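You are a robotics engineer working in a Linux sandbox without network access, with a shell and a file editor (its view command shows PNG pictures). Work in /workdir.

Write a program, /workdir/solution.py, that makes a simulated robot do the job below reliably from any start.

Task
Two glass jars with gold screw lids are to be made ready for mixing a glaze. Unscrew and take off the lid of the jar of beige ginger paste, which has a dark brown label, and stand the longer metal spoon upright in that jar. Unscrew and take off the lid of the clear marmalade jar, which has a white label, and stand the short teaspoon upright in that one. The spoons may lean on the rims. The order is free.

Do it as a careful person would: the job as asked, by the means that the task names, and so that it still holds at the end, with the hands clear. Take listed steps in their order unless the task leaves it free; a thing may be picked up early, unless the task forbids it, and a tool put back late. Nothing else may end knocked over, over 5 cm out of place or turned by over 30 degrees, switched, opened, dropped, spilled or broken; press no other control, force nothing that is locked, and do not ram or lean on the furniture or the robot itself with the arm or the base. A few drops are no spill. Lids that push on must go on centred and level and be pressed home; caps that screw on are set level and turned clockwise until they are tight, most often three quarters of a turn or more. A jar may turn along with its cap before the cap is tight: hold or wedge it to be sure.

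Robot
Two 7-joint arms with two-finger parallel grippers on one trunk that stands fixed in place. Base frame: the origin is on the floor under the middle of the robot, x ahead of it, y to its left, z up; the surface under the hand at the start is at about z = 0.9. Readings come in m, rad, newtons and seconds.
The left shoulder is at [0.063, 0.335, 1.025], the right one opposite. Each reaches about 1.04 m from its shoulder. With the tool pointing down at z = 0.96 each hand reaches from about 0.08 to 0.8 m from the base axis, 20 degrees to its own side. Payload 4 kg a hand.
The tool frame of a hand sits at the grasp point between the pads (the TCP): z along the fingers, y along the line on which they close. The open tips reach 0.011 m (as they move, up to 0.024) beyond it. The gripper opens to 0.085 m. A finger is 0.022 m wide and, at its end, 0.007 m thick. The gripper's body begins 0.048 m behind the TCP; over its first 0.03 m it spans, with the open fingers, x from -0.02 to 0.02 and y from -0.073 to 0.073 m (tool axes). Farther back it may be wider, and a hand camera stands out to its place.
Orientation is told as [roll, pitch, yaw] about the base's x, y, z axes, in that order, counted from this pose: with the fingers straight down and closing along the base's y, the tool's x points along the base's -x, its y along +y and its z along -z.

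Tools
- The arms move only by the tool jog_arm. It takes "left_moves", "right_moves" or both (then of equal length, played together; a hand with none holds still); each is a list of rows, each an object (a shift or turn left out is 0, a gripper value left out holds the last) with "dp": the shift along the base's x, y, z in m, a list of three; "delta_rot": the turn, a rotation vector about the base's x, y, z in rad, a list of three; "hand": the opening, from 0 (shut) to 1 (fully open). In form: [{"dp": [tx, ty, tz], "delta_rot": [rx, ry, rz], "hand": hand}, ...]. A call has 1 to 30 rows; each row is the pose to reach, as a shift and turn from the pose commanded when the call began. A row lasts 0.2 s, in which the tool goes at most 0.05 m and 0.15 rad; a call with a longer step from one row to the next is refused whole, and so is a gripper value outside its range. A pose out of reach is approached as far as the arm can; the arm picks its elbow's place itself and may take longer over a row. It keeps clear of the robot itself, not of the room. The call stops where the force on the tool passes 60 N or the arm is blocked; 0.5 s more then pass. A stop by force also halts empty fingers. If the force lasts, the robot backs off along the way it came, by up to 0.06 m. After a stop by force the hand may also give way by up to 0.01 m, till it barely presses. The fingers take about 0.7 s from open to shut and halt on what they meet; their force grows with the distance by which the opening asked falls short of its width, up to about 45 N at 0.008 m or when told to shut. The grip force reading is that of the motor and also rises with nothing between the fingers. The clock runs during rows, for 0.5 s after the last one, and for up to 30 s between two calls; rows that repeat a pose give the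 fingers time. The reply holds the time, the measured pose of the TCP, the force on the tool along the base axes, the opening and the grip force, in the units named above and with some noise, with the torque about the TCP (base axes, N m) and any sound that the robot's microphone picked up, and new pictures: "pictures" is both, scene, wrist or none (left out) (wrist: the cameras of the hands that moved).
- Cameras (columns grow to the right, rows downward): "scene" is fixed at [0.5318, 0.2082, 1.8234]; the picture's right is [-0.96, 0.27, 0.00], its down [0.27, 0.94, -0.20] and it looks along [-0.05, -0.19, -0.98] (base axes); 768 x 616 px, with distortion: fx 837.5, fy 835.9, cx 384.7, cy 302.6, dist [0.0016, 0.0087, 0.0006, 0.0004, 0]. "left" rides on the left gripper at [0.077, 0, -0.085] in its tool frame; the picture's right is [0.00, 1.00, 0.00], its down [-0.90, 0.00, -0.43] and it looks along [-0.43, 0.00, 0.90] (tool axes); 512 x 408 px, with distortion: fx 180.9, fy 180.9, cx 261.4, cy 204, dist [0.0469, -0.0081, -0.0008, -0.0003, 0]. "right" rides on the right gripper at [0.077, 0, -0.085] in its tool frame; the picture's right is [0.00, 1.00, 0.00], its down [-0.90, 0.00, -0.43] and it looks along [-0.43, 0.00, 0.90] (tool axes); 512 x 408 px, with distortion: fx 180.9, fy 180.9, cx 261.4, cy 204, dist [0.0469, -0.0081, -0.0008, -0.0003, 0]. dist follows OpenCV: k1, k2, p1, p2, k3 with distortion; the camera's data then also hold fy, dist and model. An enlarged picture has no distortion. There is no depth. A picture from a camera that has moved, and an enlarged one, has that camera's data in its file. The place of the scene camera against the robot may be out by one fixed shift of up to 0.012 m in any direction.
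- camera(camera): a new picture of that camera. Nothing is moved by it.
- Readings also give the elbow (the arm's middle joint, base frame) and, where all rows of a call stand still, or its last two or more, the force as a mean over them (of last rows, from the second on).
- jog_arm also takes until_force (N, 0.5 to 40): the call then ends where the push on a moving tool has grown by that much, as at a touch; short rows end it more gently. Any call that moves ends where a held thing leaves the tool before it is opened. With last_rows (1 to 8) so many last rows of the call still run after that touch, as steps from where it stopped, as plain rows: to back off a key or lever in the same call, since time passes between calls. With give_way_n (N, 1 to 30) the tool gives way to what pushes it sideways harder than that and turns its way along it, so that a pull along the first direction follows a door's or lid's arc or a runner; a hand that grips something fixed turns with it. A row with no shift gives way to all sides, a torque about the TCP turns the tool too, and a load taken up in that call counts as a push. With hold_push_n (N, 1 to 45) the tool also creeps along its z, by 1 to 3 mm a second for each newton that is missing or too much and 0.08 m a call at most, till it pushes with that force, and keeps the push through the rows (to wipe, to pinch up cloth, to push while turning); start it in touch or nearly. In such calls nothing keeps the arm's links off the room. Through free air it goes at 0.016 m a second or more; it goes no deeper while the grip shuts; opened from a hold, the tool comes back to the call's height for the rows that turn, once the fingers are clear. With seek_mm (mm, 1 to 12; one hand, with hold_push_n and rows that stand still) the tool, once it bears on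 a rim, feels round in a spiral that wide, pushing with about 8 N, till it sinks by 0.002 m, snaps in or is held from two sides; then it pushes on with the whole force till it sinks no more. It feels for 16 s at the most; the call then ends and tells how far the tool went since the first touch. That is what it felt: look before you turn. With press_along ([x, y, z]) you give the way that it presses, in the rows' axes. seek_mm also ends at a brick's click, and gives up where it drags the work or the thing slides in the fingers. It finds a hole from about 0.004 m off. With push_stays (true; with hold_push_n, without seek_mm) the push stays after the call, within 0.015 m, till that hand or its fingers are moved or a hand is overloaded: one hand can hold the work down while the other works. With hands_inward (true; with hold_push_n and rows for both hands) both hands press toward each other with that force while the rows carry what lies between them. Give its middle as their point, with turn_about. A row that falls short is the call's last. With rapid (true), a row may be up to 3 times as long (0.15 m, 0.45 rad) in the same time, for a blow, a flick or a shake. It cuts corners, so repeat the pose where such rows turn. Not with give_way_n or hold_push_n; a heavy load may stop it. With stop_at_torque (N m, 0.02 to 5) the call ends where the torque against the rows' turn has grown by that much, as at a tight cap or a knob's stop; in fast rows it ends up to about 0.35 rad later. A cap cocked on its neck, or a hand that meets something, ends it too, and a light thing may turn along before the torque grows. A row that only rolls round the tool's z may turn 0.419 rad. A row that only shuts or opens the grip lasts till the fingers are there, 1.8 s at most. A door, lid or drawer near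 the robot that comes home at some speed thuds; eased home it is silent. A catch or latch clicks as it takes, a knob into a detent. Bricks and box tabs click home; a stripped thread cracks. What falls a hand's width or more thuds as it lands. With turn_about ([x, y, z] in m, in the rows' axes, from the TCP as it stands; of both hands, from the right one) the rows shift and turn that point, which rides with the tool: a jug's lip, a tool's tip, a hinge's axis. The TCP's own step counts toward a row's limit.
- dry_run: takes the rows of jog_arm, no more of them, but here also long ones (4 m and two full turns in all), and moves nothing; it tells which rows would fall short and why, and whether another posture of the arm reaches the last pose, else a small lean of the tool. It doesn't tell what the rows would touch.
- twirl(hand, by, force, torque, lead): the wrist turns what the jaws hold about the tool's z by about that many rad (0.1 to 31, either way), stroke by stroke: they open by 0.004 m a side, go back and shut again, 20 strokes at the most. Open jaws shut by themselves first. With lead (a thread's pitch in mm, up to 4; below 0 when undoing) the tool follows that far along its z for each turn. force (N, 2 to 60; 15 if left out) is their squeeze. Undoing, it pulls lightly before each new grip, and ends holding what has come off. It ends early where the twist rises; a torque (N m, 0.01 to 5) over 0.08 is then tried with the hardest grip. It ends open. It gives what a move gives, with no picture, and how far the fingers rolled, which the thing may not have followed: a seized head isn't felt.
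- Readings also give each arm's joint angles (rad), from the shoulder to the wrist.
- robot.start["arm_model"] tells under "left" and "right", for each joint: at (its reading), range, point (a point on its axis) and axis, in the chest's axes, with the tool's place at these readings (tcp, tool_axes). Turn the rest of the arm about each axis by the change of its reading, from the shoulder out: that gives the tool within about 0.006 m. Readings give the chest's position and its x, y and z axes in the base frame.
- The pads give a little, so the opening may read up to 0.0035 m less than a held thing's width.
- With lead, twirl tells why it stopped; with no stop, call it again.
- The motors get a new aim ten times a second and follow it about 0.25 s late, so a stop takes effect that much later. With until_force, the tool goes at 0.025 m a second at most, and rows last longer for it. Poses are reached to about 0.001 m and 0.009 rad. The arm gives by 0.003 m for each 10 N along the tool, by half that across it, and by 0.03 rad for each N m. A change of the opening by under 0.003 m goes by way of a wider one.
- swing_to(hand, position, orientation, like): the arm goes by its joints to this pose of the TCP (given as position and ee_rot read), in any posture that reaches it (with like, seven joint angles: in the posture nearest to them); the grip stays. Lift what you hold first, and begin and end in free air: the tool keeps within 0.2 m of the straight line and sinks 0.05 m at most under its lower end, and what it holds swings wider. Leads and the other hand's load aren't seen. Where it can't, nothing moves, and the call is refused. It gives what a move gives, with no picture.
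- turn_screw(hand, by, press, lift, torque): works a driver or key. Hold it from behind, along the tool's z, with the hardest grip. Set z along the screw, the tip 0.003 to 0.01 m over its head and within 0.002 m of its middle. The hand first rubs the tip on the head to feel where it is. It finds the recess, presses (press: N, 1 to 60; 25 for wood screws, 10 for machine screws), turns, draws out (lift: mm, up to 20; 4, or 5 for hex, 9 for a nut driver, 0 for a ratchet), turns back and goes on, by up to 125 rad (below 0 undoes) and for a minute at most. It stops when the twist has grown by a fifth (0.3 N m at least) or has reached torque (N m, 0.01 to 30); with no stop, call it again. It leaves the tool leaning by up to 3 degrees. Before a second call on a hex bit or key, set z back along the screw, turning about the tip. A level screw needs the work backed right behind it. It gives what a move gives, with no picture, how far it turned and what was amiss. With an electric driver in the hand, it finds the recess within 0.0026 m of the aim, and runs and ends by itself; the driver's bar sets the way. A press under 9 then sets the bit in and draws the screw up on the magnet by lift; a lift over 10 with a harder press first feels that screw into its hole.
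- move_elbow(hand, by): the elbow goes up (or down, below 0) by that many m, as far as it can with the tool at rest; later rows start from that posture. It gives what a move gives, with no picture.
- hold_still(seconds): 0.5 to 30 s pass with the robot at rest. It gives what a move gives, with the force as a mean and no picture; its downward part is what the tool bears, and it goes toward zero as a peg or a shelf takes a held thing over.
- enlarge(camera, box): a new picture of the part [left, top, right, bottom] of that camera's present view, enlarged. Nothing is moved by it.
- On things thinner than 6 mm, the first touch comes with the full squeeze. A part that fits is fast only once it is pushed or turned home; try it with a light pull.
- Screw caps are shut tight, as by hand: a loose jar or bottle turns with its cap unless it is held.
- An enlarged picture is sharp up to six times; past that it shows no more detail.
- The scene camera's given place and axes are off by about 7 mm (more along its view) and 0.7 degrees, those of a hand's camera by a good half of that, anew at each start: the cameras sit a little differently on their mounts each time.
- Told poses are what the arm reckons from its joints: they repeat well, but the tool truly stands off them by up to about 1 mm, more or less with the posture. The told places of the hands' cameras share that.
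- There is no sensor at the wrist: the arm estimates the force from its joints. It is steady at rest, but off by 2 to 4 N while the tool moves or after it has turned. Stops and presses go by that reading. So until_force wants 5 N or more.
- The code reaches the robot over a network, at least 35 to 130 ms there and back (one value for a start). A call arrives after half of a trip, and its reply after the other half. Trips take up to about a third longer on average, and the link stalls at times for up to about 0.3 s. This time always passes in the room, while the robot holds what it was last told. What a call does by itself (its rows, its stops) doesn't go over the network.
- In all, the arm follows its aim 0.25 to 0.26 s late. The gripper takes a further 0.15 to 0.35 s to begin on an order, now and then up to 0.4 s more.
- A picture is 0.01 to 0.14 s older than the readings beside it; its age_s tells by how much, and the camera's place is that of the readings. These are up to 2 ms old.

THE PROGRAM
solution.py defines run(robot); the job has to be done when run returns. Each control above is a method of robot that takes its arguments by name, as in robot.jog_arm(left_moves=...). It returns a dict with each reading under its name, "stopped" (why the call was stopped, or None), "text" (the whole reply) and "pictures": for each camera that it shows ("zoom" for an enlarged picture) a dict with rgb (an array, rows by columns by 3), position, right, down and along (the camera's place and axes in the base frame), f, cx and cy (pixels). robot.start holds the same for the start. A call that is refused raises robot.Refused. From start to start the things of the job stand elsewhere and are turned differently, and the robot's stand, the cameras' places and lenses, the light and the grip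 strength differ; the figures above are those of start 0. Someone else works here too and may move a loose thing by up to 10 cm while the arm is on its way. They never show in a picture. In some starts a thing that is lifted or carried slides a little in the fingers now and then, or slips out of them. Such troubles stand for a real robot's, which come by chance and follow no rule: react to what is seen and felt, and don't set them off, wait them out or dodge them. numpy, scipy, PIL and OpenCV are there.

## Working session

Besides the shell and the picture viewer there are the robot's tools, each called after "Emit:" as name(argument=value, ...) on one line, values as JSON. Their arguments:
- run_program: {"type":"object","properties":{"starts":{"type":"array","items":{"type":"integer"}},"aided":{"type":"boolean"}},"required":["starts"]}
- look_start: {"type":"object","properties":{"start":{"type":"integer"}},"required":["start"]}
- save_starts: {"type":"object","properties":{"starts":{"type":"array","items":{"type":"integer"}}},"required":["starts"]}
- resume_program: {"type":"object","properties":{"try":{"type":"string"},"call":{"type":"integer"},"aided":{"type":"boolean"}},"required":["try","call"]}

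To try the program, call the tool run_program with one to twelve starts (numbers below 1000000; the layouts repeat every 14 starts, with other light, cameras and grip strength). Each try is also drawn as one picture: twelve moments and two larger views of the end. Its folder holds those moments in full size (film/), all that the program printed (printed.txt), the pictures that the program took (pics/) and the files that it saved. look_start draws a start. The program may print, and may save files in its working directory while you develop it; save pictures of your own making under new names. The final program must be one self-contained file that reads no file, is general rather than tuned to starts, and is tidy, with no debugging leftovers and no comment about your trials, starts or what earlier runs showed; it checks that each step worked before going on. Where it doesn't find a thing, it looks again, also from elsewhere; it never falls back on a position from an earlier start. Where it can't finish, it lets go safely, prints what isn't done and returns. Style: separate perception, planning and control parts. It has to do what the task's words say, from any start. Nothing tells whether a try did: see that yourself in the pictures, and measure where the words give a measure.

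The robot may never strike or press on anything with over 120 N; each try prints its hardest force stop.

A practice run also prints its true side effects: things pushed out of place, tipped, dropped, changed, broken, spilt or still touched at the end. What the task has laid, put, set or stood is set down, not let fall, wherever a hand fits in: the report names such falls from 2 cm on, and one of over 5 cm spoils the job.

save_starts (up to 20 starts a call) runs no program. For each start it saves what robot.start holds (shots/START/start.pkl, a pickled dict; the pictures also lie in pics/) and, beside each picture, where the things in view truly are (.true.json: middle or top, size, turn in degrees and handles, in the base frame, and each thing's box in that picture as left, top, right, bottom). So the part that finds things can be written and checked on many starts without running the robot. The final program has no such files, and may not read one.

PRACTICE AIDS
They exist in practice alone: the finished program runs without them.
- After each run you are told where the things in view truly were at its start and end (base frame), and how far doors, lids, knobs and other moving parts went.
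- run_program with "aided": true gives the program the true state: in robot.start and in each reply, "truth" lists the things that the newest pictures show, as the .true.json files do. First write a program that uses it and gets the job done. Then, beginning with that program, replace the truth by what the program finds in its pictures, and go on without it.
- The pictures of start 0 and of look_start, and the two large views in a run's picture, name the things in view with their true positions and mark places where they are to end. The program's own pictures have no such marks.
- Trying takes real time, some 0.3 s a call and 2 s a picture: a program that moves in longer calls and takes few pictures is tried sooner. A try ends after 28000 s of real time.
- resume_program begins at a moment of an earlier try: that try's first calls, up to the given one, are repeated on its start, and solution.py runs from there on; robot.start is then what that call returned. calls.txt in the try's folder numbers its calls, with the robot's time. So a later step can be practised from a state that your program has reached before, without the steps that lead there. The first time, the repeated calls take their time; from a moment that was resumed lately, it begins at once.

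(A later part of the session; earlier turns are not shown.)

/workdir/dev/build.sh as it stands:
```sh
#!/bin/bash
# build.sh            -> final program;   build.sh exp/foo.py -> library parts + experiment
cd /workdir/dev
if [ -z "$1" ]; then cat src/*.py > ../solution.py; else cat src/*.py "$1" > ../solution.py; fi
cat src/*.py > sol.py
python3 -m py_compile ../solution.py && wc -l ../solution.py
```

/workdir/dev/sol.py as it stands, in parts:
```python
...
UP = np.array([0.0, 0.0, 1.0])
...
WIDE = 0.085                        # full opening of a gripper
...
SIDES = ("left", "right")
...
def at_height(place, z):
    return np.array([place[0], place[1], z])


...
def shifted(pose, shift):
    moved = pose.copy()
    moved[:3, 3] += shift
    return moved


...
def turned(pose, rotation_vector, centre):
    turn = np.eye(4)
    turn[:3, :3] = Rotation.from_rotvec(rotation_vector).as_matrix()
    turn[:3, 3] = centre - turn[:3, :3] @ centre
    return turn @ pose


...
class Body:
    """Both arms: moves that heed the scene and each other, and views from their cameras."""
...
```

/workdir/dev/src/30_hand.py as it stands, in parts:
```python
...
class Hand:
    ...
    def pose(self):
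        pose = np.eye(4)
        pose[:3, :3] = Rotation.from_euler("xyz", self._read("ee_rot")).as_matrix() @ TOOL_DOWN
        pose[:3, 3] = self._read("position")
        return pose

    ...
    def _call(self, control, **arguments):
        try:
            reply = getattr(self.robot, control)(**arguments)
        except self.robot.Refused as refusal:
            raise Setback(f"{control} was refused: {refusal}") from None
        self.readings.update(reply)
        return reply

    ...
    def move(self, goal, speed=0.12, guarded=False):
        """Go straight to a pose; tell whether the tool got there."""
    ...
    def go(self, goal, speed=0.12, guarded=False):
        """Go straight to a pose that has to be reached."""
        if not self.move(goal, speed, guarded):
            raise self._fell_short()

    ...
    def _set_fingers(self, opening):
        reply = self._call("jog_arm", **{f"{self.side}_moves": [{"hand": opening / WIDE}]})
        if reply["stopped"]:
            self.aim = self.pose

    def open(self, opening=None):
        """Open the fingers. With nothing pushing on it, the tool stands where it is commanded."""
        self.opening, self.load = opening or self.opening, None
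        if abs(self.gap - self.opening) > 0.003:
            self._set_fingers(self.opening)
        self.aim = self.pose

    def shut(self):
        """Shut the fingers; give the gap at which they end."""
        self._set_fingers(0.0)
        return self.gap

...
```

```bash
cd /workdir/runs/015_start1 && ls && sed -n 88,112p calls.txt | cut -c1-260 && grep -v "no room" log.txt | sed -n 1,50p | cut -c1-170
```

```text
calls.txt
film
film.png
log.pkl
log.txt
pics
printed.txt
solution.py
88 151.4 s jog_arm
89 153.5 s jog_arm
90 155.1 s jog_arm
91 156.7 s jog_arm
92 158.3 s jog_arm
93 159.3 s jog_arm
94 160.2 s jog_arm
95 162.5 s jog_arm
96 164.1 s jog_arm
97 165.7 s jog_arm
98 167.3 s jog_arm
99 169.4 s jog_arm
100 171.0 s jog_arm
101 172.6 s jog_arm
102 174.3 s jog_arm
103 175.3 s jog_arm
104 176.1 s jog_arm
105 179.0 s jog_arm
106 180.7 s jog_arm
107 182.8 s jog_arm
108 186.0 s jog_arm
109 189.2 s jog_arm
110 193.5 s swing_to
111 197.7 s swing_to
112 201.7 s swing_to
17s #4 > survey 
79s #66 find marm closed 26 1.58 err [2.4 0.1]
79s #66 find ging closed 26 1.22 err [2.8 1.1]
113s #69 spoon long lying 1  score 0.72 turn 1.6 err [ 6. -1. -0.] -> [ 4. -1. -0.]
120s #72 spoon teas lying 1  score 0.73 turn 0.4 err [-2. -1. -0.] -> [-1.  1. -0.]
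125s #74 > open 
125s #74 > begin left [0.447 0.001 0.977] dir 75 tilt 68 cost 1.6
136s #78 jar marm closed 1 score 0.77 shift [-0.3  0.1] err [2.  0.2]
138s #80 jar marm closed 1 score 0.78 shift [-0.3 -0.4] err [ 1.7 -0.2]
140s #82 jar marm closed 1 score 0.75 shift [ 0.2 -0.1] err [ 1.9 -0.3]
144s #84 shut left 0.0695 F [-2.   1.2  2.4]
144s #84 > begin right [ 0.409 -0.091  1.077] dir -150 tilt 15 cost 1.5
148s #87 jar marm closed 1 score 1.03 shift [4.7 3. ] err [5.3 3.8]
154s #89 shut right 0.0604 F [-1.6 -1.6  1.1]
169s #99 shut right 0.0604 F [-5.4  1.6  1.2]
181s #106 SETBACK the right hand fell short: out of reach
181s #106 > clear_hands 
202s #112 > survey 
263s #174 find marm closed 26 1.59 err [2.4 0. ]
263s #174 find ging closed 26 1.18 err [3.2 0.9]
296s #177 spoon long lying 1  score 0.71 turn 2.5 err [ 6. -1. -0.] -> [ 2. -1. -0.]
302s #180 spoon teas lying 1  score 0.73 turn 0.5 err [-2. -1. -0.] -> [-1.  1. -0.]
307s #182 > open 
307s #182 > begin left [0.455 0.002 0.977] dir 75 tilt 68 cost 1.6
318s #186 jar marm closed 1 score 0.73 shift [-1.3 -3.3] err [ 1.  -3.3]
320s #188 jar marm closed 1 score 0.72 shift [0.7 0.4] err [ 1.7 -2.8]
322s #190 jar marm closed 1 score 0.79 shift [-0.4  0.9] err [ 1.3 -1.9]
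326s #192 shut left 0.0699 F [ 0.3 -0.3  0.3]
326s #192 > begin right [ 0.417 -0.09   1.077] dir -150 tilt 15 cost 1.5
329s #195 jar marm closed 1 score 1.06 shift [3.6 3.1] err [4.3 2.1]
335s #197 shut right 0.0612 F [-0.1  1.5  1.9]
351s #207 shut right 0.06 F [-2.4  3.4  4.1]
366s #216 SETBACK the right hand fell short: out of reach
366s #216 > clear_hands 
384s #222 > survey 
446s #284 find marm closed 26 1.60 err [ 2.3 -0.2]
446s #284 find ging closed 26 1.25 err [2.9 0.4]
479s #287 spoon long lying 1  score 0.70 turn 2.4 err [ 4.  1. -0.] -> [ 2. -1. -0.]
486s #290 spoon teas lying 1  score 0.73 turn 0.4 err [-2. -1. -0.] -> [-1.  1. -0.]
491s #292 > open 
491s #292 > begin left [0.456 0.001 0.977] dir 75 tilt 68 cost 1.9
503s #296 jar marm closed 1 score 0.73 shift [-2.9 -6.4] err [-0.6 -6.7]
505s #298 jar marm closed 1 score 0.76 shift [0.4 1.4] err [-0.2 -5.3]
507s #300 jar marm closed 1 score 0.74 shift [-1.6  1.9] err [-1.8 -3.4]
511s #302 shut left 0.0695 F [ 0.6 -0.5 -0.4]
511s #302 > begin right [ 0.418 -0.091  1.077] dir -150 tilt 15 cost 1.5
515s #305 jar marm closed 1 score 1.07 shift [4.4 5.6] err [3.8 2.1]
520s #307 shut right 0.0604 F [0.3 1.  1.4]
541s #316 > put_down 
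541s #316 > begin right [0.48  0.25  0.972] dir -105 tilt 15 cost 2.0
```

```bash
cd /workdir && cat > dev/exp/r15.py <<'EOF'


def run(robot):
    robot.start['pictures']={s:robot.camera(camera=s)['pictures'][s] for s in SIDES}
    body=Body(robot); L,R=body.hands['left'],body.hands['right']
    r=L.readings
    np.set_printoptions(precision=3,suppress=True,linewidth=200)
    def st(tag,goal=None):
        m=np.linalg.inv(goal)@R.pose if goal is not None else np.eye(4)
        print(tag,round(r['time'],1),'miss',(m[:3,3]*1000).round(1),Rotation.from_matrix(m[:3,:3]).as_rotvec().round(3),'q',np.array(r['right_joint angles']),'F',r['right_ft_force'],r['right_torque'],r['right_finger_gap'],'Lq',np.array(r['left_joint angles']),(r.get('stopped') or '')[:20])
    st('begin')
    tr=robot.camera(camera='scene')['truth']
    place=at_height([t['centre'] for t in tr if t['name']=='orange marmalade jar'][0],.9)+[.0053,.0038,0]
    g=R.aim.copy(); print(place,g[:3,3])
    stroke=[shifted(turned(g,a*UP,place),0.0008*a*UP) for a in np.radians([0,30,60,90])]
    for k in range(2):
        R.shut(); st('shut')
        for p in stroke[1:]:
            ok=R.move(p); st(f'turn {ok}',p)
        R.move(shifted(stroke[-1],0.007*UP),speed=.02); st('pull')
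        R.move(stroke[-1]); R.open(); st('open')
        for p in stroke[-2::-1]:
            ok=R.move(p); st(f'back {ok}',p)
            if not ok: print(r['text'])
EOF
dev/build.sh exp/r15.py
```

```text
1767 ../solution.py
```

Emit:
resume_program(try="015_start1", call=88, aided=true)

```text
start 1: the program ran to its end; ended at 184 s after 23 calls; force stops 0; side effects: jam jar is still touched; picture: runs/016_start1/film.png
truly, at the start (base frame, m): ginger paste jar middle [0.744, -0.103, 0.962], turned -70.0 degrees; spoon middle [0.55, 0.153, 0.909], turned 178.0 degrees; orange marmalade jar middle [0.422, -0.082, 0.951], turned 33.0 degrees; teaspoon middle [0.568, 0.024, 0.907], turned -21.0 degrees; batter tub lid middle [0.523, -0.385, 1.105], turned -90.0 degrees; lid middle [0.422, -0.082, 0.999], turned 32.0 degrees; batter tub middle [0.523, -0.385, 1.003], turned -90.0 degrees; yellow citrus reamer middle [0.624, -0.187, 1.03], turned -90.0 degrees; juicer cup middle [0.616, -0.186, 0.961], turned -90.0 degrees; steel milk jug middle [0.719, -0.236, 0.947], turned -150.0 degrees; gold jar lid middle [0.744, -0.103, 1.022], turned -70.0 degrees; spare tub lid middle [0.677, -0.559, 1.107], turned -90.0 degrees; hand soap pump middle [0.775, -0.036, 1.091], slid to -0.0 (shut 0.0, open 0.012)
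truly, at the end (base frame, m): ginger paste jar middle [0.744, -0.103, 0.962], turned -70.0 degrees; spoon middle [0.55, 0.153, 0.909], turned 178.0 degrees; orange marmalade jar middle [0.424, -0.082, 0.952], turned 33.0 degrees; teaspoon middle [0.568, 0.024, 0.907], turned -21.0 degrees; lid middle [0.424, -0.082, 1.001], turned 157.0 degrees; yellow citrus reamer middle [0.624, -0.187, 1.03], turned -90.0 degrees; juicer cup middle [0.616, -0.186, 0.961], turned -90.0 degrees; gold jar lid middle [0.744, -0.103, 1.022], turned -70.0 degrees; batter tub middle [0.523, -0.385, 1.003], turned -90.0 degrees; batter tub lid middle [0.523, -0.385, 1.105], turned -90.0 degrees; steel milk jug middle [0.719, -0.236, 0.947], turned -150.0 degrees; hand soap bottle middle [0.783, -0.04, 0.986], turned -65.0 degrees; hand soap pump middle [0.775, -0.036, 1.091], slid to -0.0 (shut 0.0, open 0.012); front lid clip middle [0.838, -0.116, 1.1], turned to 0.0 degrees (shut 0.0, open 110.0)
truly, parts that move: hand soap pump slides from 0 (shut) to 12 (open) mm: -0 at the start, -0 to -0 on the way, -0 at the end; front lid clip turns from 0 (shut) to 110 (open) degrees: 0 at the start, 0 to 0 on the way, 0 at the end; left lid clip turns from 0 (shut) to 110 (open) degrees: 0 at the start, 0 to 0 on the way, 0 at the end
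06 Lq [ 0.185  0.782 -0.166  1.808 -1.323  1.127  2.515] 
turn True 171.7 miss [ 4.6  0.5 -0.5] [0.005 0.001 0.008] q [ 0.393  0.225 -0.133  1.759 -0.133  0.939  0.588] F [-8.8, 5.3, 1.7] [0.63, 0.2, -0.15] 0.06 Lq [ 0.187  0.782 -0.166  1.805 -1.323  1.124  2.506] 
turn True 173.3 miss [ 4.9 -0.6 -0.5] [0.011 0.004 0.001] q [ 0.253  0.3   -0.241  1.663 -0.192  1.08   1.175] F [-12.1, 7.4, 6.6] [0.36, 0.18, -0.25] 0.06 Lq [ 0.187  0.784 -0.164  1.796 -1.321  1.127  2.499] 
turn True 174.9 miss [ 5.2 -0.2 -0.2] [0.008 0.007 0.004] q [ 0.206  0.396 -0.312  1.534 -0.159  1.25   1.648] F [-15.8, 6.7, 3.9] [0.37, 0.32, -0.24] 0.06 Lq [ 0.183  0.787 -0.162  1.791 -1.319  1.129  2.494] 
pull 175.9 miss [0. 0. 0.] [0. 0. 0.] q [ 0.202  0.4   -0.314  1.527 -0.161  1.258  1.649] F [-14.8, 7.0, -7.3] [0.6, 0.2, -0.29] 0.06 Lq [ 0.185  0.785 -0.161  1.789 -1.316  1.131  2.484] 
open 179.6 miss [0. 0. 0.] [0. 0. 0.] q [ 0.211  0.384 -0.319  1.55  -0.155  1.237  1.635] F [-0.7, -1.6, 0.0] [0.43, -0.15, -0.15] 0.0851 Lq [ 0.18   0.782 -0.166  1.81  -1.319  1.131  2.522] 
back False 181.2 miss [-9.7 11.7 -1. ] [ 0.    -0.007 -0.002] q [ 0.243  0.309 -0.211  1.656 -0.188  1.082  1.213] F [-8.6, -3.8, 1.9] [0.27, -0.08, 0.02] 0.0857 Lq [ 0.175  0.785 -0.164  1.803 -1.318  1.138  2.517] 
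time: 181.2
left_position: [0.4291, -0.0775, 0.9438]
left_ee_rot: [0.012, 1.189, 1.324]
left_ft_force: [3.4, 2.2, 3.5]
left_torque: [0.1, 0.14, 0.01]
left_finger_gap: 0.0695
left_gripper_force: 44.4
left_joint angles: [0.175, 0.785, -0.164, 1.803, -1.318, 1.138, 2.517]
left_elbow: [0.353, 0.2841, 1.323]
right_position: [0.4405, -0.0891, 1.0083]
right_ee_rot: [0.0, 0.255, -1.567]
right_ft_force: [-8.6, -3.8, 1.9]
right_torque: [0.27, -0.08, 0.02]
right_finger_gap: 0.0857
right_gripper_force: 0.9
right_joint angles: [0.243, 0.309, -0.211, 1.656, -0.188, 1.082, 1.213]
right_elbow: [0.184, -0.305, 1.426]
right joints allow a turn about the tool's z of: [4.538, -3.142]
chest position: [-0.0001, -0.0, 1.0248]
chest axes: [[1.0, 0.0, 0.0001], [0.0, 1.0, 0.0], [-0.0001, 0.0, 1.0]]
back True 182.8 miss [2.4 2.7 1. ] [-0.007  0.002  0.007] q [ 0.401  0.22  -0.122  1.772 -0.126  0.923  0.588] F [-0.1, -0.3, 0.8] [0.14, 0.04, -0.02] 0.0851 Lq [ 0.18   0.782 -0.166  1.81  -1.318  1.131  2.522] 
back True 184.4 miss [3.6 1.7 0.9] [-0.008  0.005  0.004] q [ 0.586  0.195 -0.028  1.801  0.049  0.881 -0.119] F [-0.4, -2.2, -0.7] [0.34, 0.02, 0.22] 0.0851 Lq [ 0.182  0.782 -0.166  1.81  -1.318  1.131  2.522]
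```

```bash
cd /workdir && cut -c1-210 runs/016_start1/printed.txt | head -24
```

```text
begin 151.4 miss [0. 0. 0.] [0. 0. 0.] q [ 0.578  0.192 -0.038  1.806  0.038  0.885 -0.108] F [-2.3, -1.7, 1.5] [0.19, -0.29, 0.06] 0.0851 Lq [ 0.182  0.78  -0.166  1.812 -1.321  1.129  2.52 ] 
[ 0.428 -0.079  0.9  ] [ 0.428 -0.08   1.009]
shut 153.7 miss [0. 0. 0.] [0. 0. 0.] q [ 0.578  0.19  -0.038  1.806  0.04   0.885 -0.112] F [-1.2, -2.1, 1.1] [0.24, -0.24, 0.08] 0.0604 Lq [ 0.182  0.78  -0.166  1.812 -1.321  1.129  2.52 ] 
turn True 155.3 miss [ 1.2 -2.  -0.3] [ 0.003 -0.001  0.001] q [ 0.391  0.216 -0.138  1.773 -0.129  0.932  0.593] F [-3.5, 0.4, 0.8] [0.19, -0.04, -0.05] 0.0604 Lq [ 0.182  0.78  -0.166  1.812 -1.323  1.127  2.
turn True 156.9 miss [ 2.4 -3.1 -0. ] [0.004 0.005 0.003] q [ 0.251  0.29  -0.239  1.682 -0.195  1.066  1.178] F [-5.8, -0.8, 0.3] [0.53, 0.01, -0.16] 0.0604 Lq [ 0.183  0.782 -0.164  1.806 -1.321  1.127  2.512
turn True 158.5 miss [ 4.  -2.6  0.3] [0.004 0.007 0.002] q [ 0.202  0.389 -0.311  1.548 -0.161  1.239  1.656] F [-8.4, 0.5, 1.6] [0.34, 0.1, -0.38] 0.0604 Lq [ 0.18   0.784 -0.164  1.803 -1.321  1.131  2.508] 
pull 159.5 miss [0. 0. 0.] [0. 0. 0.] q [ 0.201  0.389 -0.312  1.541 -0.161  1.25   1.662] F [-7.4, 0.6, -7.1] [0.32, -0.01, -0.29] 0.0604 Lq [ 0.182  0.78  -0.164  1.803 -1.319  1.133  2.503] 
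open 163.0 miss [0. 0. 0.] [0. 0. 0.] q [ 0.204  0.382 -0.316  1.557 -0.159  1.234  1.658] F [-0.6, -1.5, 1.2] [0.4, -0.06, -0.18] 0.0851 Lq [ 0.182  0.78  -0.166  1.812 -1.319  1.129  2.52 ] 
back True 164.7 miss [-1.6  6.8 -0.4] [-0.006  0.001  0.004] q [ 0.258  0.3   -0.213  1.667 -0.195  1.068  1.194] F [-0.7, -2.9, 0.8] [0.47, 0.2, -0.01] 0.0851 Lq [ 0.182  0.782 -0.166  1.81  -1.319  1.131  2.5
back True 166.4 miss [1.8 7.1 0.2] [-0.006 -0.004  0.007] q [ 0.394  0.227 -0.117  1.759 -0.127  0.935  0.599] F [-2.4, -1.7, -2.1] [0.35, -0.43, -0.03] 0.0851 Lq [ 0.182  0.78  -0.166  1.812 -1.319  1.129  2.5
back True 168.0 miss [4.3 5.  1.3] [-0.005 -0.004  0.011] q [ 0.579  0.201 -0.023  1.792  0.037  0.89  -0.106] F [-2.7, -1.6, -0.6] [0.2, -0.43, 0.02] 0.0851 Lq [ 0.182  0.78  -0.166  1.812 -1.319  1.129  2.52 
shut 170.1 miss [0. 0. 0.] [0. 0. 0.] q [ 0.578  0.201 -0.026  1.787  0.028  0.895 -0.094] F [-3.9, 3.4, 2.9] [0.25, 0.03, 0.0] 0.06 Lq [ 0.185  0.782 -0.166  1.808 -1.323  1.127  2.515] 
turn True 171.7 miss [ 4.6  0.5 -0.5] [0.005 0.001 0.008] q [ 0.393  0.225 -0.133  1.759 -0.133  0.939  0.588] F [-8.8, 5.3, 1.7] [0.63, 0.2, -0.15] 0.06 Lq [ 0.187  0.782 -0.166  1.805 -1.323  1.124  2.506] 
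turn True 173.3 miss [ 4.9 -0.6 -0.5] [0.011 0.004 0.001] q [ 0.253  0.3   -0.241  1.663 -0.192  1.08   1.175] F [-12.1, 7.4, 6.6] [0.36, 0.18, -0.25] 0.06 Lq [ 0.187  0.784 -0.164  1.796 -1.321  1.127  2.499] 
turn True 174.9 miss [ 5.2 -0.2 -0.2] [0.008 0.007 0.004] q [ 0.206  0.396 -0.312  1.534 -0.159  1.25   1.648] F [-15.8, 6.7, 3.9] [0.37, 0.32, -0.24] 0.06 Lq [ 0.183  0.787 -0.162  1.791 -1.319  1.129  2.494] 
pull 175.9 miss [0. 0. 0.] [0. 0. 0.] q [ 0.202  0.4   -0.314  1.527 -0.161  1.258  1.649] F [-14.8, 7.0, -7.3] [0.6, 0.2, -0.29] 0.06 Lq [ 0.185  0.785 -0.161  1.789 -1.316  1.131  2.484] 
open 179.6 miss [0. 0. 0.] [0. 0. 0.] q [ 0.211  0.384 -0.319  1.55  -0.155  1.237  1.635] F [-0.7, -1.6, 0.0] [0.43, -0.15, -0.15] 0.0851 Lq [ 0.18   0.782 -0.166  1.81  -1.319  1.131  2.522] 
back False 181.2 miss [-9.7 11.7 -1. ] [ 0.    -0.007 -0.002] q [ 0.243  0.309 -0.211  1.656 -0.188  1.082  1.213] F [-8.6, -3.8, 1.9] [0.27, -0.08, 0.02] 0.0857 Lq [ 0.175  0.785 -0.164  1.803 -1.318  1.138  2
time: 181.2
left_position: [0.4291, -0.0775, 0.9438]
left_ee_rot: [0.012, 1.189, 1.324]
left_ft_force: [3.4, 2.2, 3.5]
left_torque: [0.1, 0.14, 0.01]
left_finger_gap: 0.0695
```

```bash
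cd /workdir && cat > dev/exp/r15.py <<'EOF'


def run(robot):
    robot.start['pictures']={s:robot.camera(camera=s)['pictures'][s] for s in SIDES}
    body=Body(robot); L,R=body.hands['left'],body.hands['right']
    r=L.readings
    np.set_printoptions(precision=3,suppress=True,linewidth=200)
    L0=L.pose
    def st(tag,goal):
        print(tag,round(r['time'],1),'miss',((R.pose-goal)[:3,3]*1000).round(1),Rotation.from_matrix(R.pose[:3,:3]@goal[:3,:3].T).as_rotvec().round(3),'F',r['right_ft_force'],r['right_torque'],r['right_finger_gap'],'L',((L.pose-L0)[:3,3]*1000).round(1),r['left_ft_force'],(r.get('stopped') or '')[:20])
    tr=robot.camera(camera='scene')['truth']
    place=at_height([t['centre'] for t in tr if t['name']=='orange marmalade jar'][0],.9)+[.0053,.0038,0]
    g=R.aim.copy(); print(place,g[:3,3])
    stroke=[shifted(turned(g,a*UP,place),0.0008*a*UP) for a in np.radians([0,30,60,90])]
    for k in range(1):
        R.shut(); st('shut',g)
        for p in stroke[1:]:
            ok=R.move(p); st(f'turn {ok}',p)
        R._call('hold_still',seconds=1); st('still',p)
        R.move(shifted(stroke[-1],0.007*UP),speed=.02); st('pull',p)
        R.move(stroke[-1]); st('down',p); R._set_fingers(WIDE); st('open',p)
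        R._call('hold_still',seconds=1); st('still',p)
        for p in stroke[-2::-1]:
            ok=R.move(p); st(f'back {ok}',p)
            if not ok: print(r['text'])
EOF
dev/build.sh exp/r15.py
```

```text
1768 ../solution.py
```

Emit:
resume_program(try="015_start1", call=88, aided=true)

```text
start 1: the program ran to its end; ended at 171 s after 15 calls; force stops 0; side effects: jam jar is still touched; picture: runs/017_start1/film.png
truly, at the start (base frame, m): ginger paste jar middle [0.744, -0.103, 0.962], turned -70.0 degrees; spoon middle [0.55, 0.153, 0.909], turned 178.0 degrees; orange marmalade jar middle [0.422, -0.082, 0.951], turned 33.0 degrees; teaspoon middle [0.568, 0.024, 0.907], turned -21.0 degrees; batter tub lid middle [0.523, -0.385, 1.105], turned -90.0 degrees; lid middle [0.422, -0.082, 0.999], turned 32.0 degrees; batter tub middle [0.523, -0.385, 1.003], turned -90.0 degrees; yellow citrus reamer middle [0.624, -0.187, 1.03], turned -90.0 degrees; juicer cup middle [0.616, -0.186, 0.961], turned -90.0 degrees; steel milk jug middle [0.719, -0.236, 0.947], turned -150.0 degrees; gold jar lid middle [0.744, -0.103, 1.022], turned -70.0 degrees; spare tub lid middle [0.677, -0.559, 1.107], turned -90.0 degrees; hand soap pump middle [0.775, -0.036, 1.091], slid to -0.0 (shut 0.0, open 0.012)
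truly, at the end (base frame, m): ginger paste jar middle [0.744, -0.103, 0.962], turned -70.0 degrees; spoon middle [0.55, 0.153, 0.909], turned 178.0 degrees; orange marmalade jar middle [0.423, -0.083, 0.951], turned 33.0 degrees; teaspoon middle [0.568, 0.024, 0.907], turned -21.0 degrees; lid middle [0.423, -0.083, 1.0], turned 123.0 degrees; juicer cup middle [0.616, -0.186, 0.961], turned -90.0 degrees; yellow citrus reamer middle [0.624, -0.187, 1.03], turned -90.0 degrees; gold jar lid middle [0.744, -0.103, 1.022], turned -70.0 degrees; batter tub middle [0.523, -0.385, 1.003], turned -90.0 degrees; batter tub lid middle [0.523, -0.385, 1.105], turned -90.0 degrees; steel milk jug middle [0.719, -0.236, 0.947], turned -150.0 degrees; hand soap bottle middle [0.783, -0.04, 0.986], turned -65.0 degrees; hand soap pump middle [0.775, -0.036, 1.091], slid to -0.0 (shut 0.0, open 0.012); front lid clip middle [0.838, -0.116, 1.1], turned to 0.0 degrees (shut 0.0, open 110.0)
truly, parts that move: hand soap pump slides from 0 (shut) to 12 (open) mm: -0 at the start, -0 to -0 on the way, -0 at the end; front lid clip turns from 0 (shut) to 110 (open) degrees: 0 at the start, 0 to 0 on the way, 0 at the end
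[ 0.428 -0.079  0.9  ] [ 0.428 -0.08   1.009]
shut 153.7 miss [0.  0.  0.9] [-0.001 -0.003 -0.001] F [-1.2, -2.1, 1.1] [0.24, -0.24, 0.08] 0.0604 L [0. 0. 0.] [-2.1, 1.0, 3.4] 
turn True 155.3 miss [-1.2  1.8  0.8] [0.002 0.003 0.   ] F [-3.5, 0.4, 0.8] [0.19, -0.04, -0.05] 0.0604 L [ 1.1 -0.2  0. ] [0.3, -1.0, 2.2] 
turn True 156.9 miss [-3.2  2.1  0.8] [ 0.005  0.005 -0.002] F [-5.8, -0.8, 0.3] [0.53, 0.01, -0.16] 0.0604 L [ 2.5 -0.5  0.4] [2.5, -1.8, 2.4] 
turn True 158.5 miss [-4.2  2.1  0.5] [ 0.005  0.006 -0.001] F [-8.4, 0.5, 1.6] [0.34, 0.1, -0.38] 0.0604 L [4.4 0.8 0.4] [5.1, -0.9, 2.5] 
still 160.1 miss [-4.   2.2  0.6] [0.004 0.008 0.005] F [-8.6, 0.4, 1.5] [0.3, 0.1, -0.35] 0.0604 L [4.6 0.8 0.4] [5.6, -1.0, 2.5] 
pull 161.1 miss [-4.1  2.2  2.3] [0.004 0.01  0.005] F [-6.4, 1.2, -6.4] [0.24, 0.12, -0.27] 0.0604 L [4.5 0.2 1.7] [5.0, -0.9, 4.9] 
down 161.9 miss [-4.3  2.4  0.7] [0.005 0.007 0.006] F [-8.3, 1.4, 2.9] [0.17, 0.09, -0.22] 0.0604 L [4.5 0.8 0.4] [5.3, -1.2, 1.8] 
open 164.7 miss [-6.8  2.8  0.4] [0.002 0.003 0.006] F [0.1, -2.4, 0.0] [0.65, 0.04, -0.12] 0.0851 L [0.5 0.2 0. ] [-1.5, 1.2, 1.7] 
still 166.3 miss [-6.8  2.8  0.4] [0.002 0.003 0.006] F [0.0, -2.2, -0.3] [0.64, 0.03, -0.1] 0.0851 L [0.5 0.2 0. ] [-1.6, 1.4, 1.9] 
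back True 167.9 miss [0.5 0.5 0.9] [ 0.002  0.004 -0.003] F [-2.3, -1.0, -0.2] [0.15, -0.39, -0.19] 0.0851 L [0.3 0.2 0. ] [-1.9, 1.3, 2.4] 
back True 169.6 miss [-0.2  0.3  0.5] [-0.001  0.003 -0.003] F [0.7, -0.7, -0.3] [0.28, 0.14, 0.08] 0.0851 L [0.3 0.2 0. ] [-2.2, 1.2, 1.5] 
back True 171.2 miss [0.3 0.4 1.1] [ 0.002  0.    -0.002] F [-1.1, -1.4, -0.6] [0.4, -0.1, 0.1] 0.0851 L [0.3 0.2 0. ] [-3.3, 1.0, 1.9]
```

```bash
cd /workdir && cut -c1-210 runs/017_start1/printed.txt | head -24
```

```text
[ 0.428 -0.079  0.9  ] [ 0.428 -0.08   1.009]
shut 153.7 miss [0.  0.  0.9] [-0.001 -0.003 -0.001] F [-1.2, -2.1, 1.1] [0.24, -0.24, 0.08] 0.0604 L [0. 0. 0.] [-2.1, 1.0, 3.4] 
turn True 155.3 miss [-1.2  1.8  0.8] [0.002 0.003 0.   ] F [-3.5, 0.4, 0.8] [0.19, -0.04, -0.05] 0.0604 L [ 1.1 -0.2  0. ] [0.3, -1.0, 2.2] 
turn True 156.9 miss [-3.2  2.1  0.8] [ 0.005  0.005 -0.002] F [-5.8, -0.8, 0.3] [0.53, 0.01, -0.16] 0.0604 L [ 2.5 -0.5  0.4] [2.5, -1.8, 2.4] 
turn True 158.5 miss [-4.2  2.1  0.5] [ 0.005  0.006 -0.001] F [-8.4, 0.5, 1.6] [0.34, 0.1, -0.38] 0.0604 L [4.4 0.8 0.4] [5.1, -0.9, 2.5] 
still 160.1 miss [-4.   2.2  0.6] [0.004 0.008 0.005] F [-8.6, 0.4, 1.5] [0.3, 0.1, -0.35] 0.0604 L [4.6 0.8 0.4] [5.6, -1.0, 2.5] 
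pull 161.1 miss [-4.1  2.2  2.3] [0.004 0.01  0.005] F [-6.4, 1.2, -6.4] [0.24, 0.12, -0.27] 0.0604 L [4.5 0.2 1.7] [5.0, -0.9, 4.9] 
down 161.9 miss [-4.3  2.4  0.7] [0.005 0.007 0.006] F [-8.3, 1.4, 2.9] [0.17, 0.09, -0.22] 0.0604 L [4.5 0.8 0.4] [5.3, -1.2, 1.8] 
open 164.7 miss [-6.8  2.8  0.4] [0.002 0.003 0.006] F [0.1, -2.4, 0.0] [0.65, 0.04, -0.12] 0.0851 L [0.5 0.2 0. ] [-1.5, 1.2, 1.7] 
still 166.3 miss [-6.8  2.8  0.4] [0.002 0.003 0.006] F [0.0, -2.2, -0.3] [0.64, 0.03, -0.1] 0.0851 L [0.5 0.2 0. ] [-1.6, 1.4, 1.9] 
back True 167.9 miss [0.5 0.5 0.9] [ 0.002  0.004 -0.003] F [-2.3, -1.0, -0.2] [0.15, -0.39, -0.19] 0.0851 L [0.3 0.2 0. ] [-1.9, 1.3, 2.4] 
back True 169.6 miss [-0.2  0.3  0.5] [-0.001  0.003 -0.003] F [0.7, -0.7, -0.3] [0.28, 0.14, 0.08] 0.0851 L [0.3 0.2 0. ] [-2.2, 1.2, 1.5] 
back True 171.2 miss [0.3 0.4 1.1] [ 0.002  0.    -0.002] F [-1.1, -1.4, -0.6] [0.4, -0.1, 0.1] 0.0851 L [0.3 0.2 0. ] [-3.3, 1.0, 1.9] 
```

```bash
cd /workdir/runs && for d in 007_* 009_* 015_*; do echo $d $(stat -c '%y' $d/solution.py | cut -c12-19) $(ls -tr $d/pics | head -1 | xargs -I{} stat -c '%y' $d/pics/{} | cut -c12-19) $(stat -c '%y' $d/printed.txt | cut -c12-19) $(stat -c '%y' $d/film.png | cut -c12-19) $(tail -1 $d/calls.txt); done; grep "end; real" 015_*/log.txt; nproc; free -g | head -2; du -sh /workdir/runs; df -h /workdir | tail -1
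```

```text
007_start0 00:42:41 00:00:00 00:45:06 00:00:00 52 89.2 s jog_arm
007_start1 00:42:42 00:00:00 00:45:10 00:00:00 54 85.0 s jog_arm
007_start11 00:41:16 00:00:00 00:43:17 00:00:00 53 93.0 s jog_arm
007_start2 00:42:40 00:00:00 00:45:02 00:00:00 46 86.7 s jog_arm
007_start4 00:42:42 00:00:00 00:45:13 00:00:00 49 85.3 s jog_arm
007_start5 00:41:09 00:00:00 00:43:12 00:00:00 54 93.2 s jog_arm
007_start6 00:41:16 00:00:00 00:42:57 00:00:00 57 81.9 s jog_arm
007_start9 00:41:11 00:00:00 00:42:59 00:00:00 50 89.0 s jog_arm
009_start11 01:02:09 00:00:00 01:03:50 00:00:00 74 79.5 s jog_arm
009_start12 01:02:56 00:00:00 01:04:31 00:00:00 73 77.2 s jog_arm
009_start13 01:02:53 00:00:00 01:04:27 00:00:00 77 77.1 s jog_arm
009_start14 01:02:07 00:00:00 01:03:45 00:00:00 74 73.7 s jog_arm
009_start16 01:02:59 00:00:00 01:04:33 00:00:00 75 79.0 s jog_arm
009_start17 01:01:19 00:00:00 01:02:59 00:00:00 73 78.4 s jog_arm
009_start18 01:02:09 00:00:00 01:03:59 00:00:00 76 84.5 s jog_arm
009_start5 01:01:18 00:00:00 01:03:04 00:00:00 74 80.2 s jog_arm
009_start6 01:02:10 00:00:00 01:03:54 00:00:00 74 79.8 s jog_arm
009_start7 01:01:18 00:00:00 01:02:58 00:00:00 75 75.7 s jog_arm
009_start8 01:01:19 00:00:00 01:03:02 00:00:00 74 81.7 s jog_arm
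009_start9 01:02:57 00:00:00 01:04:37 00:00:00 75 85.5 s jog_arm
015_start0 04:02:29 00:00:00 04:21:14 00:00:00 402 645.7 s swing_to
015_start1 04:02:38 00:00:00 04:28:00 00:00:00 539 946.9 s swing_to
015_start0/log.txt:646s #402 end; real 1124
015_start1/log.txt:947s #539 end; real 1521
2
               total        used        free      shared  buff/cache   available
Mem:               3           0           3           0           0           3
1.9G	/workdir/runs
/dev/vda        252G  3.4G   78G   5% /
```

```bash
cd /workdir
cat dev/data.py dev/t_plan.py dev/t_find.py; grep -h " jar " runs/015_start*/log.txt | cut -c1-90 | awk '{print $4,$5,$8}' | sort | uniq -c | awk '{printf "%s %s %s x%s; ", $2,$3,$4,$1}'
```

```text
import sys,pickle,glob,time,re; sys.path.insert(0,'/workdir/dev')
import numpy as np, cv2
np.set_printoptions(precision=3,suppress=True,linewidth=170)
FILES={int(re.search(r'start(\d+)',f).group(1)):f for f in sorted(glob.glob('/workdir/runs/00[89]_start*/survey.pkl'))}
def load(s): return pickle.load(open(FILES[s],'rb'))
def show(ims,cols=3,f='/workdir/dev/v.png'):
    h=max(i.shape[0] for i in ims); w=max(i.shape[1] for i in ims)
    ims=[np.dstack([i]*3) if i.ndim==2 else i for i in ims]
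    ims=[np.pad(np.clip(i,0,255).astype('u1'),((0,h-i.shape[0]),(0,w-i.shape[1]),(0,0))) for i in ims]
    ims+=[np.zeros_like(ims[0])]*(-len(ims)%cols)
    cv2.imwrite(f,np.vstack([np.hstack(ims[i:i+cols]) for i in range(0,len(ims),cols)])[...,::-1])
def views(D,s,tags=('near','far')):
    import sol
    E=pickle.load(open('/workdir/dev/mount.pkl','rb')); A={k:sol.Arm(D['start'],k) for k in sol.SIDES}; out=[]
    for x in D['shots']:
        if x['tag'] in tags:
            b=[A[k].balls(x['q'][k][None],sol.hand_balls(.085) if k!=x['side'] else sol.finger_balls(.085)) for k in sol.SIDES]
            v=sol.View(x['pic'],x['pic']['position']+x['pose'][:3,:3]@E[s,x['side']],(np.vstack([c[0] for c,r in b]),np.concatenate([r for c,r in b])))
            v.tag=x['tag']; v.side=x['side']; out.append(v)
    return out
from data import *
from sol import *
DBG=1
def desc(w,i):
    P=w.poses[i]; z=P[:3,2]
    return f"{w.side[0]}[dir {np.degrees(np.arctan2(-z[1],-z[0])):.0f} tilt {np.degrees(np.arccos(np.clip(-z[2],-1,1))):.0f} cam{'^' if P[2,0]>=-1e-6 else 'v'} c{w.cost:.1f}]"
def setup(s):
    D=load(s); cloud,border,jars=pickle.load(open(f'found{s}.pkl','rb'))
    J=jars_of_the_job()
    for a,b in zip(J,jars): a.place=b.place; a.spoon.pose=b.spoon.pose
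    pl=Planner({k:Arm(D['start'],k) for k in SIDES}); pl.scene=Scene(cloud,border,J); return D,pl,J
def rt(pl,side,a,b,balls,oq,ob=None):
    t=time.time()
    try: n=len(pl.route(side,a,b,balls,pl.arms[OTHER[side]].balls(oq[None],hand_balls(WIDE) if ob is None else ob))); return str(n)+(f'({time.time()-t:.0f}s)' if time.time()-t>2 else '')
    except Setback:
        if DBG:
            arm=pl.arms[side]; oa=pl.arms[OTHER[side]].balls(oq[None],hand_balls(WIDE) if ob is None else ob); Q=np.linspace(a,b,15); c,r=arm.balls(Q,balls)
            print('   X',side,a.round(1),b.round(1),'\n    scene',(pl.scene.room(c,r)*1000).round(),'\n    other',(gap_between(c,r,*oa)*1000).round(),'\n    trunk',(gap_between(c,r,pl._trunk[:,:3],pl._trunk[:,3])*1000).round())
        return 'X'
def play(pl,J):
    P=pl.parked; W=hand_balls(WIDE)
    for jar in J:
        t=time.time(); line=f'  {jar.name[:4]} '; home=None
        try:
            try: tw,ho=plan_opening(pl,jar)
            except Setback:
                spot=plan_work_spot(pl,jar); c=plan_carrying(pl,jar,spot); line+=f'FETCH {spot[:2]} {desc(c,2)} r{rt(pl,c.side,P[c.side],c.postures[0],W,P[OTHER[c.side]])} '
                home=jar.place; jar.place=spot; tw,ho=plan_opening(pl,jar)
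            st=Rotation.from_matrix(tw.poses[4,:3,:3]@tw.poses[1,:3,:3].T).magnitude()
            line+=f'tw {desc(tw,1)} s{np.degrees(st):.0f} ho {desc(ho,-1)} r{rt(pl,ho.side,P[ho.side],ho.postures[0],W,P[tw.side])}{rt(pl,tw.side,P[tw.side],tw.postures[0],W,ho.postures[-1])}'
            jar.closed=False; F=np.eye(4); F[:3,3]=jar.place+(jar.lid_bottom-.004)*UP
            ld=Load('lid',np.linalg.inv(tw.poses[1])@F,jar.lid_balls()); B=np.vstack([W,ld.balls()])
            line+=f'{rt(pl,ho.side,ho.postures[0],P[ho.side],W,tw.postures[-1],B)}'
            away=[j.place for j in J if j.closed]+([home,(home+jar.place)/2] if home is not None else [])
            pd=plan_putting_down(pl,tw.side,tw.postures[-1],ld,None,away); line+=f'{rt(pl,tw.side,tw.postures[-1],pd.postures[0],B,P[ho.side])}'
            jar.lid_place=at_height(pd.poses[1,:3,3],COUNTER); line+=f' lid{jar.lid_place[:2]}'
            if home is not None:
                d=jar.place-home; goal=home+d/np.linalg.norm(d)*.02; c=plan_carrying(pl,jar,goal); line+=f' back {desc(c,2)}'; jar.place=goal
            print(line,f'{time.time()-t:.0f}s'); t=time.time(); line='       '
            sp=jar.spoon; pick,style,stand=plan_spoon(pl,jar); g,k=pick.side,stand.side
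            line+=f'pick {desc(pick,3)} r{rt(pl,g,P[g],pick.postures[0],hand_balls(.03),P[k])} np {len(style)} '
            ld=Load(sp.name,np.linalg.inv(pick.poses[3])@sp.pose,sp.balls()); sp.pose=None; B=np.vstack([hand_balls(.007),ld.balls()])
            of,tk=plan_hand_over(pl,g,pick.postures[-1],ld,sp,style,stand); S=of.poses[0]@ld.pose
            line+=f'offer {of.poses[0,:3,3].round(2)} {desc(of,0)} {desc(tk,2)} r{rt(pl,g,pick.postures[-1],of.postures[0],B,P[k])}{rt(pl,k,P[k],tk.postures[0],hand_balls(.05),of.postures[0],B)}'
            ld=Load(sp.name,np.linalg.inv(tk.poses[2])@S,sp.balls(),.45); B=np.vstack([hand_balls(.004),ld.balls()])
            line+=f'{rt(pl,g,of.postures[1],P[g],hand_balls(.03),tk.postures[2],B)}'
            sd,wa=plan_standing(pl,k,jar,np.linalg.inv(ld.pose),plan_watches(pl,g,jar))
            line+=f' in {desc(sd,2)} w {desc(wa,0)} r{rt(pl,k,tk.postures[2],sd.postures[0],B,P[g])}{rt(pl,g,P[g],wa.postures[0],W,sd.postures[0],B)}'; sp.standing=True
            line+=f'{rt(pl,k,sd.postures[-1],P[k],hand_balls(.03),wa.postures[0])}'
        except Setback as e: line+=f' !!! {e}'
        print(line,f'{time.time()-t:.0f}s',flush=True)
if __name__=='__main__':
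  for s in [int(a) for a in sys.argv[1:]] or FILES:
    D,pl,J=setup(s); print(s,'cupboard',pl.scene.cupboard); play(pl,J)
from data import *
from sol import *
for s in [int(a) for a in sys.argv[1:]] or FILES:
    D=load(s); V=views(D,s); cloud=without_specks(np.vstack(pickle.load(open(f'cloud{s}.pkl','rb')))); border=counter_border(cloud)
    line=f'{s}:'; jars=jars_of_the_job()
    for jar,tn in zip(jars,('lid','gold jar lid')):
        tr=np.array(D['truth'][tn]['centre'])
        for p,sc in jar_candidates(V,jar,True)[:2]:
            d=np.linalg.norm((p-tr)[:2]); line+=f" {'*' if d<.01 else ''}{sc:.2f}[%.2f %.2f %.2f]"%jar_colours(V,jar,p)
            if d<.01: p,sc=fit_jar(V,jar,p,True,.004); line+=f"({np.linalg.norm((p-tr)[:2])*1000:.1f})"; jar.place=p
        line+=' |'
    for jar,tn in zip(jars,('teaspoon','spoon')):
        sp=jar.spoon; tr=D['truth'][tn]; C=spoon_candidates([v for v in V if v.tag=='near'],border,sp)
        for i,P in enumerate(C):
            d=np.linalg.norm((P@[sp.length/2,0,0,1])[:2]-tr['centre'][:2]); dy=(np.degrees(np.arctan2(P[1,0],P[0,0]))-tr['yaw'])%360-180
            if d<.04:
                line+=f' #{i}({d*1000:.0f},{dy:.0f})'
                Z=views(D,s,(tn,))[:1]
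                if Z:
                    P,sc=fit_spoon(Z,sp,P,UP,.018,.15); d=np.linalg.norm((P@[sp.length/2,0,0,1])[:2]-tr['centre'][:2]); dy=(np.degrees(np.arctan2(P[1,0],P[0,0]))-tr['yaw'])%360-180
                    oth=[j.spoon for j in jars if j is not jar][0]
                    line+=f'->{sc:.2f}({d*1000:.1f},{dy:.1f}) x{fit_spoon(Z,oth,P,UP,.018,.15)[1]:.2f}'
                sp.pose=P; break
        line+=' |'
    print(line,flush=True)
    pickle.dump((cloud,border,jars),open(f'found{s}.pkl','wb'))
ging closed 0.56 x1; ging closed 0.61 x1; ging closed 0.63 x1; ging closed 0.72 x1; ging closed 0.73 x1; ging closed 0.77 x2; ging closed 0.80 x2; ging closed 0.87 x1; ging closed 1.02 x1; ging open 0.64 x1; ging open 0.70 x1; ging open 0.94 x4; ging open 0.95 x1; ging open 0.96 x1; ging open 1.06 x1; marm closed 0.72 x1; marm closed 0.73 x2; marm closed 0.74 x1; marm closed 0.75 x1; marm closed 0.76 x1; marm closed 0.77 x1; marm closed 0.78 x2; marm closed 0.79 x2; marm closed 0.84 x1; marm closed 1.03 x1; marm closed 1.06 x1; marm closed 1.07 x1; marm closed 1.13 x1; marm open 0.90 x1; marm open 0.94 x2; 
```

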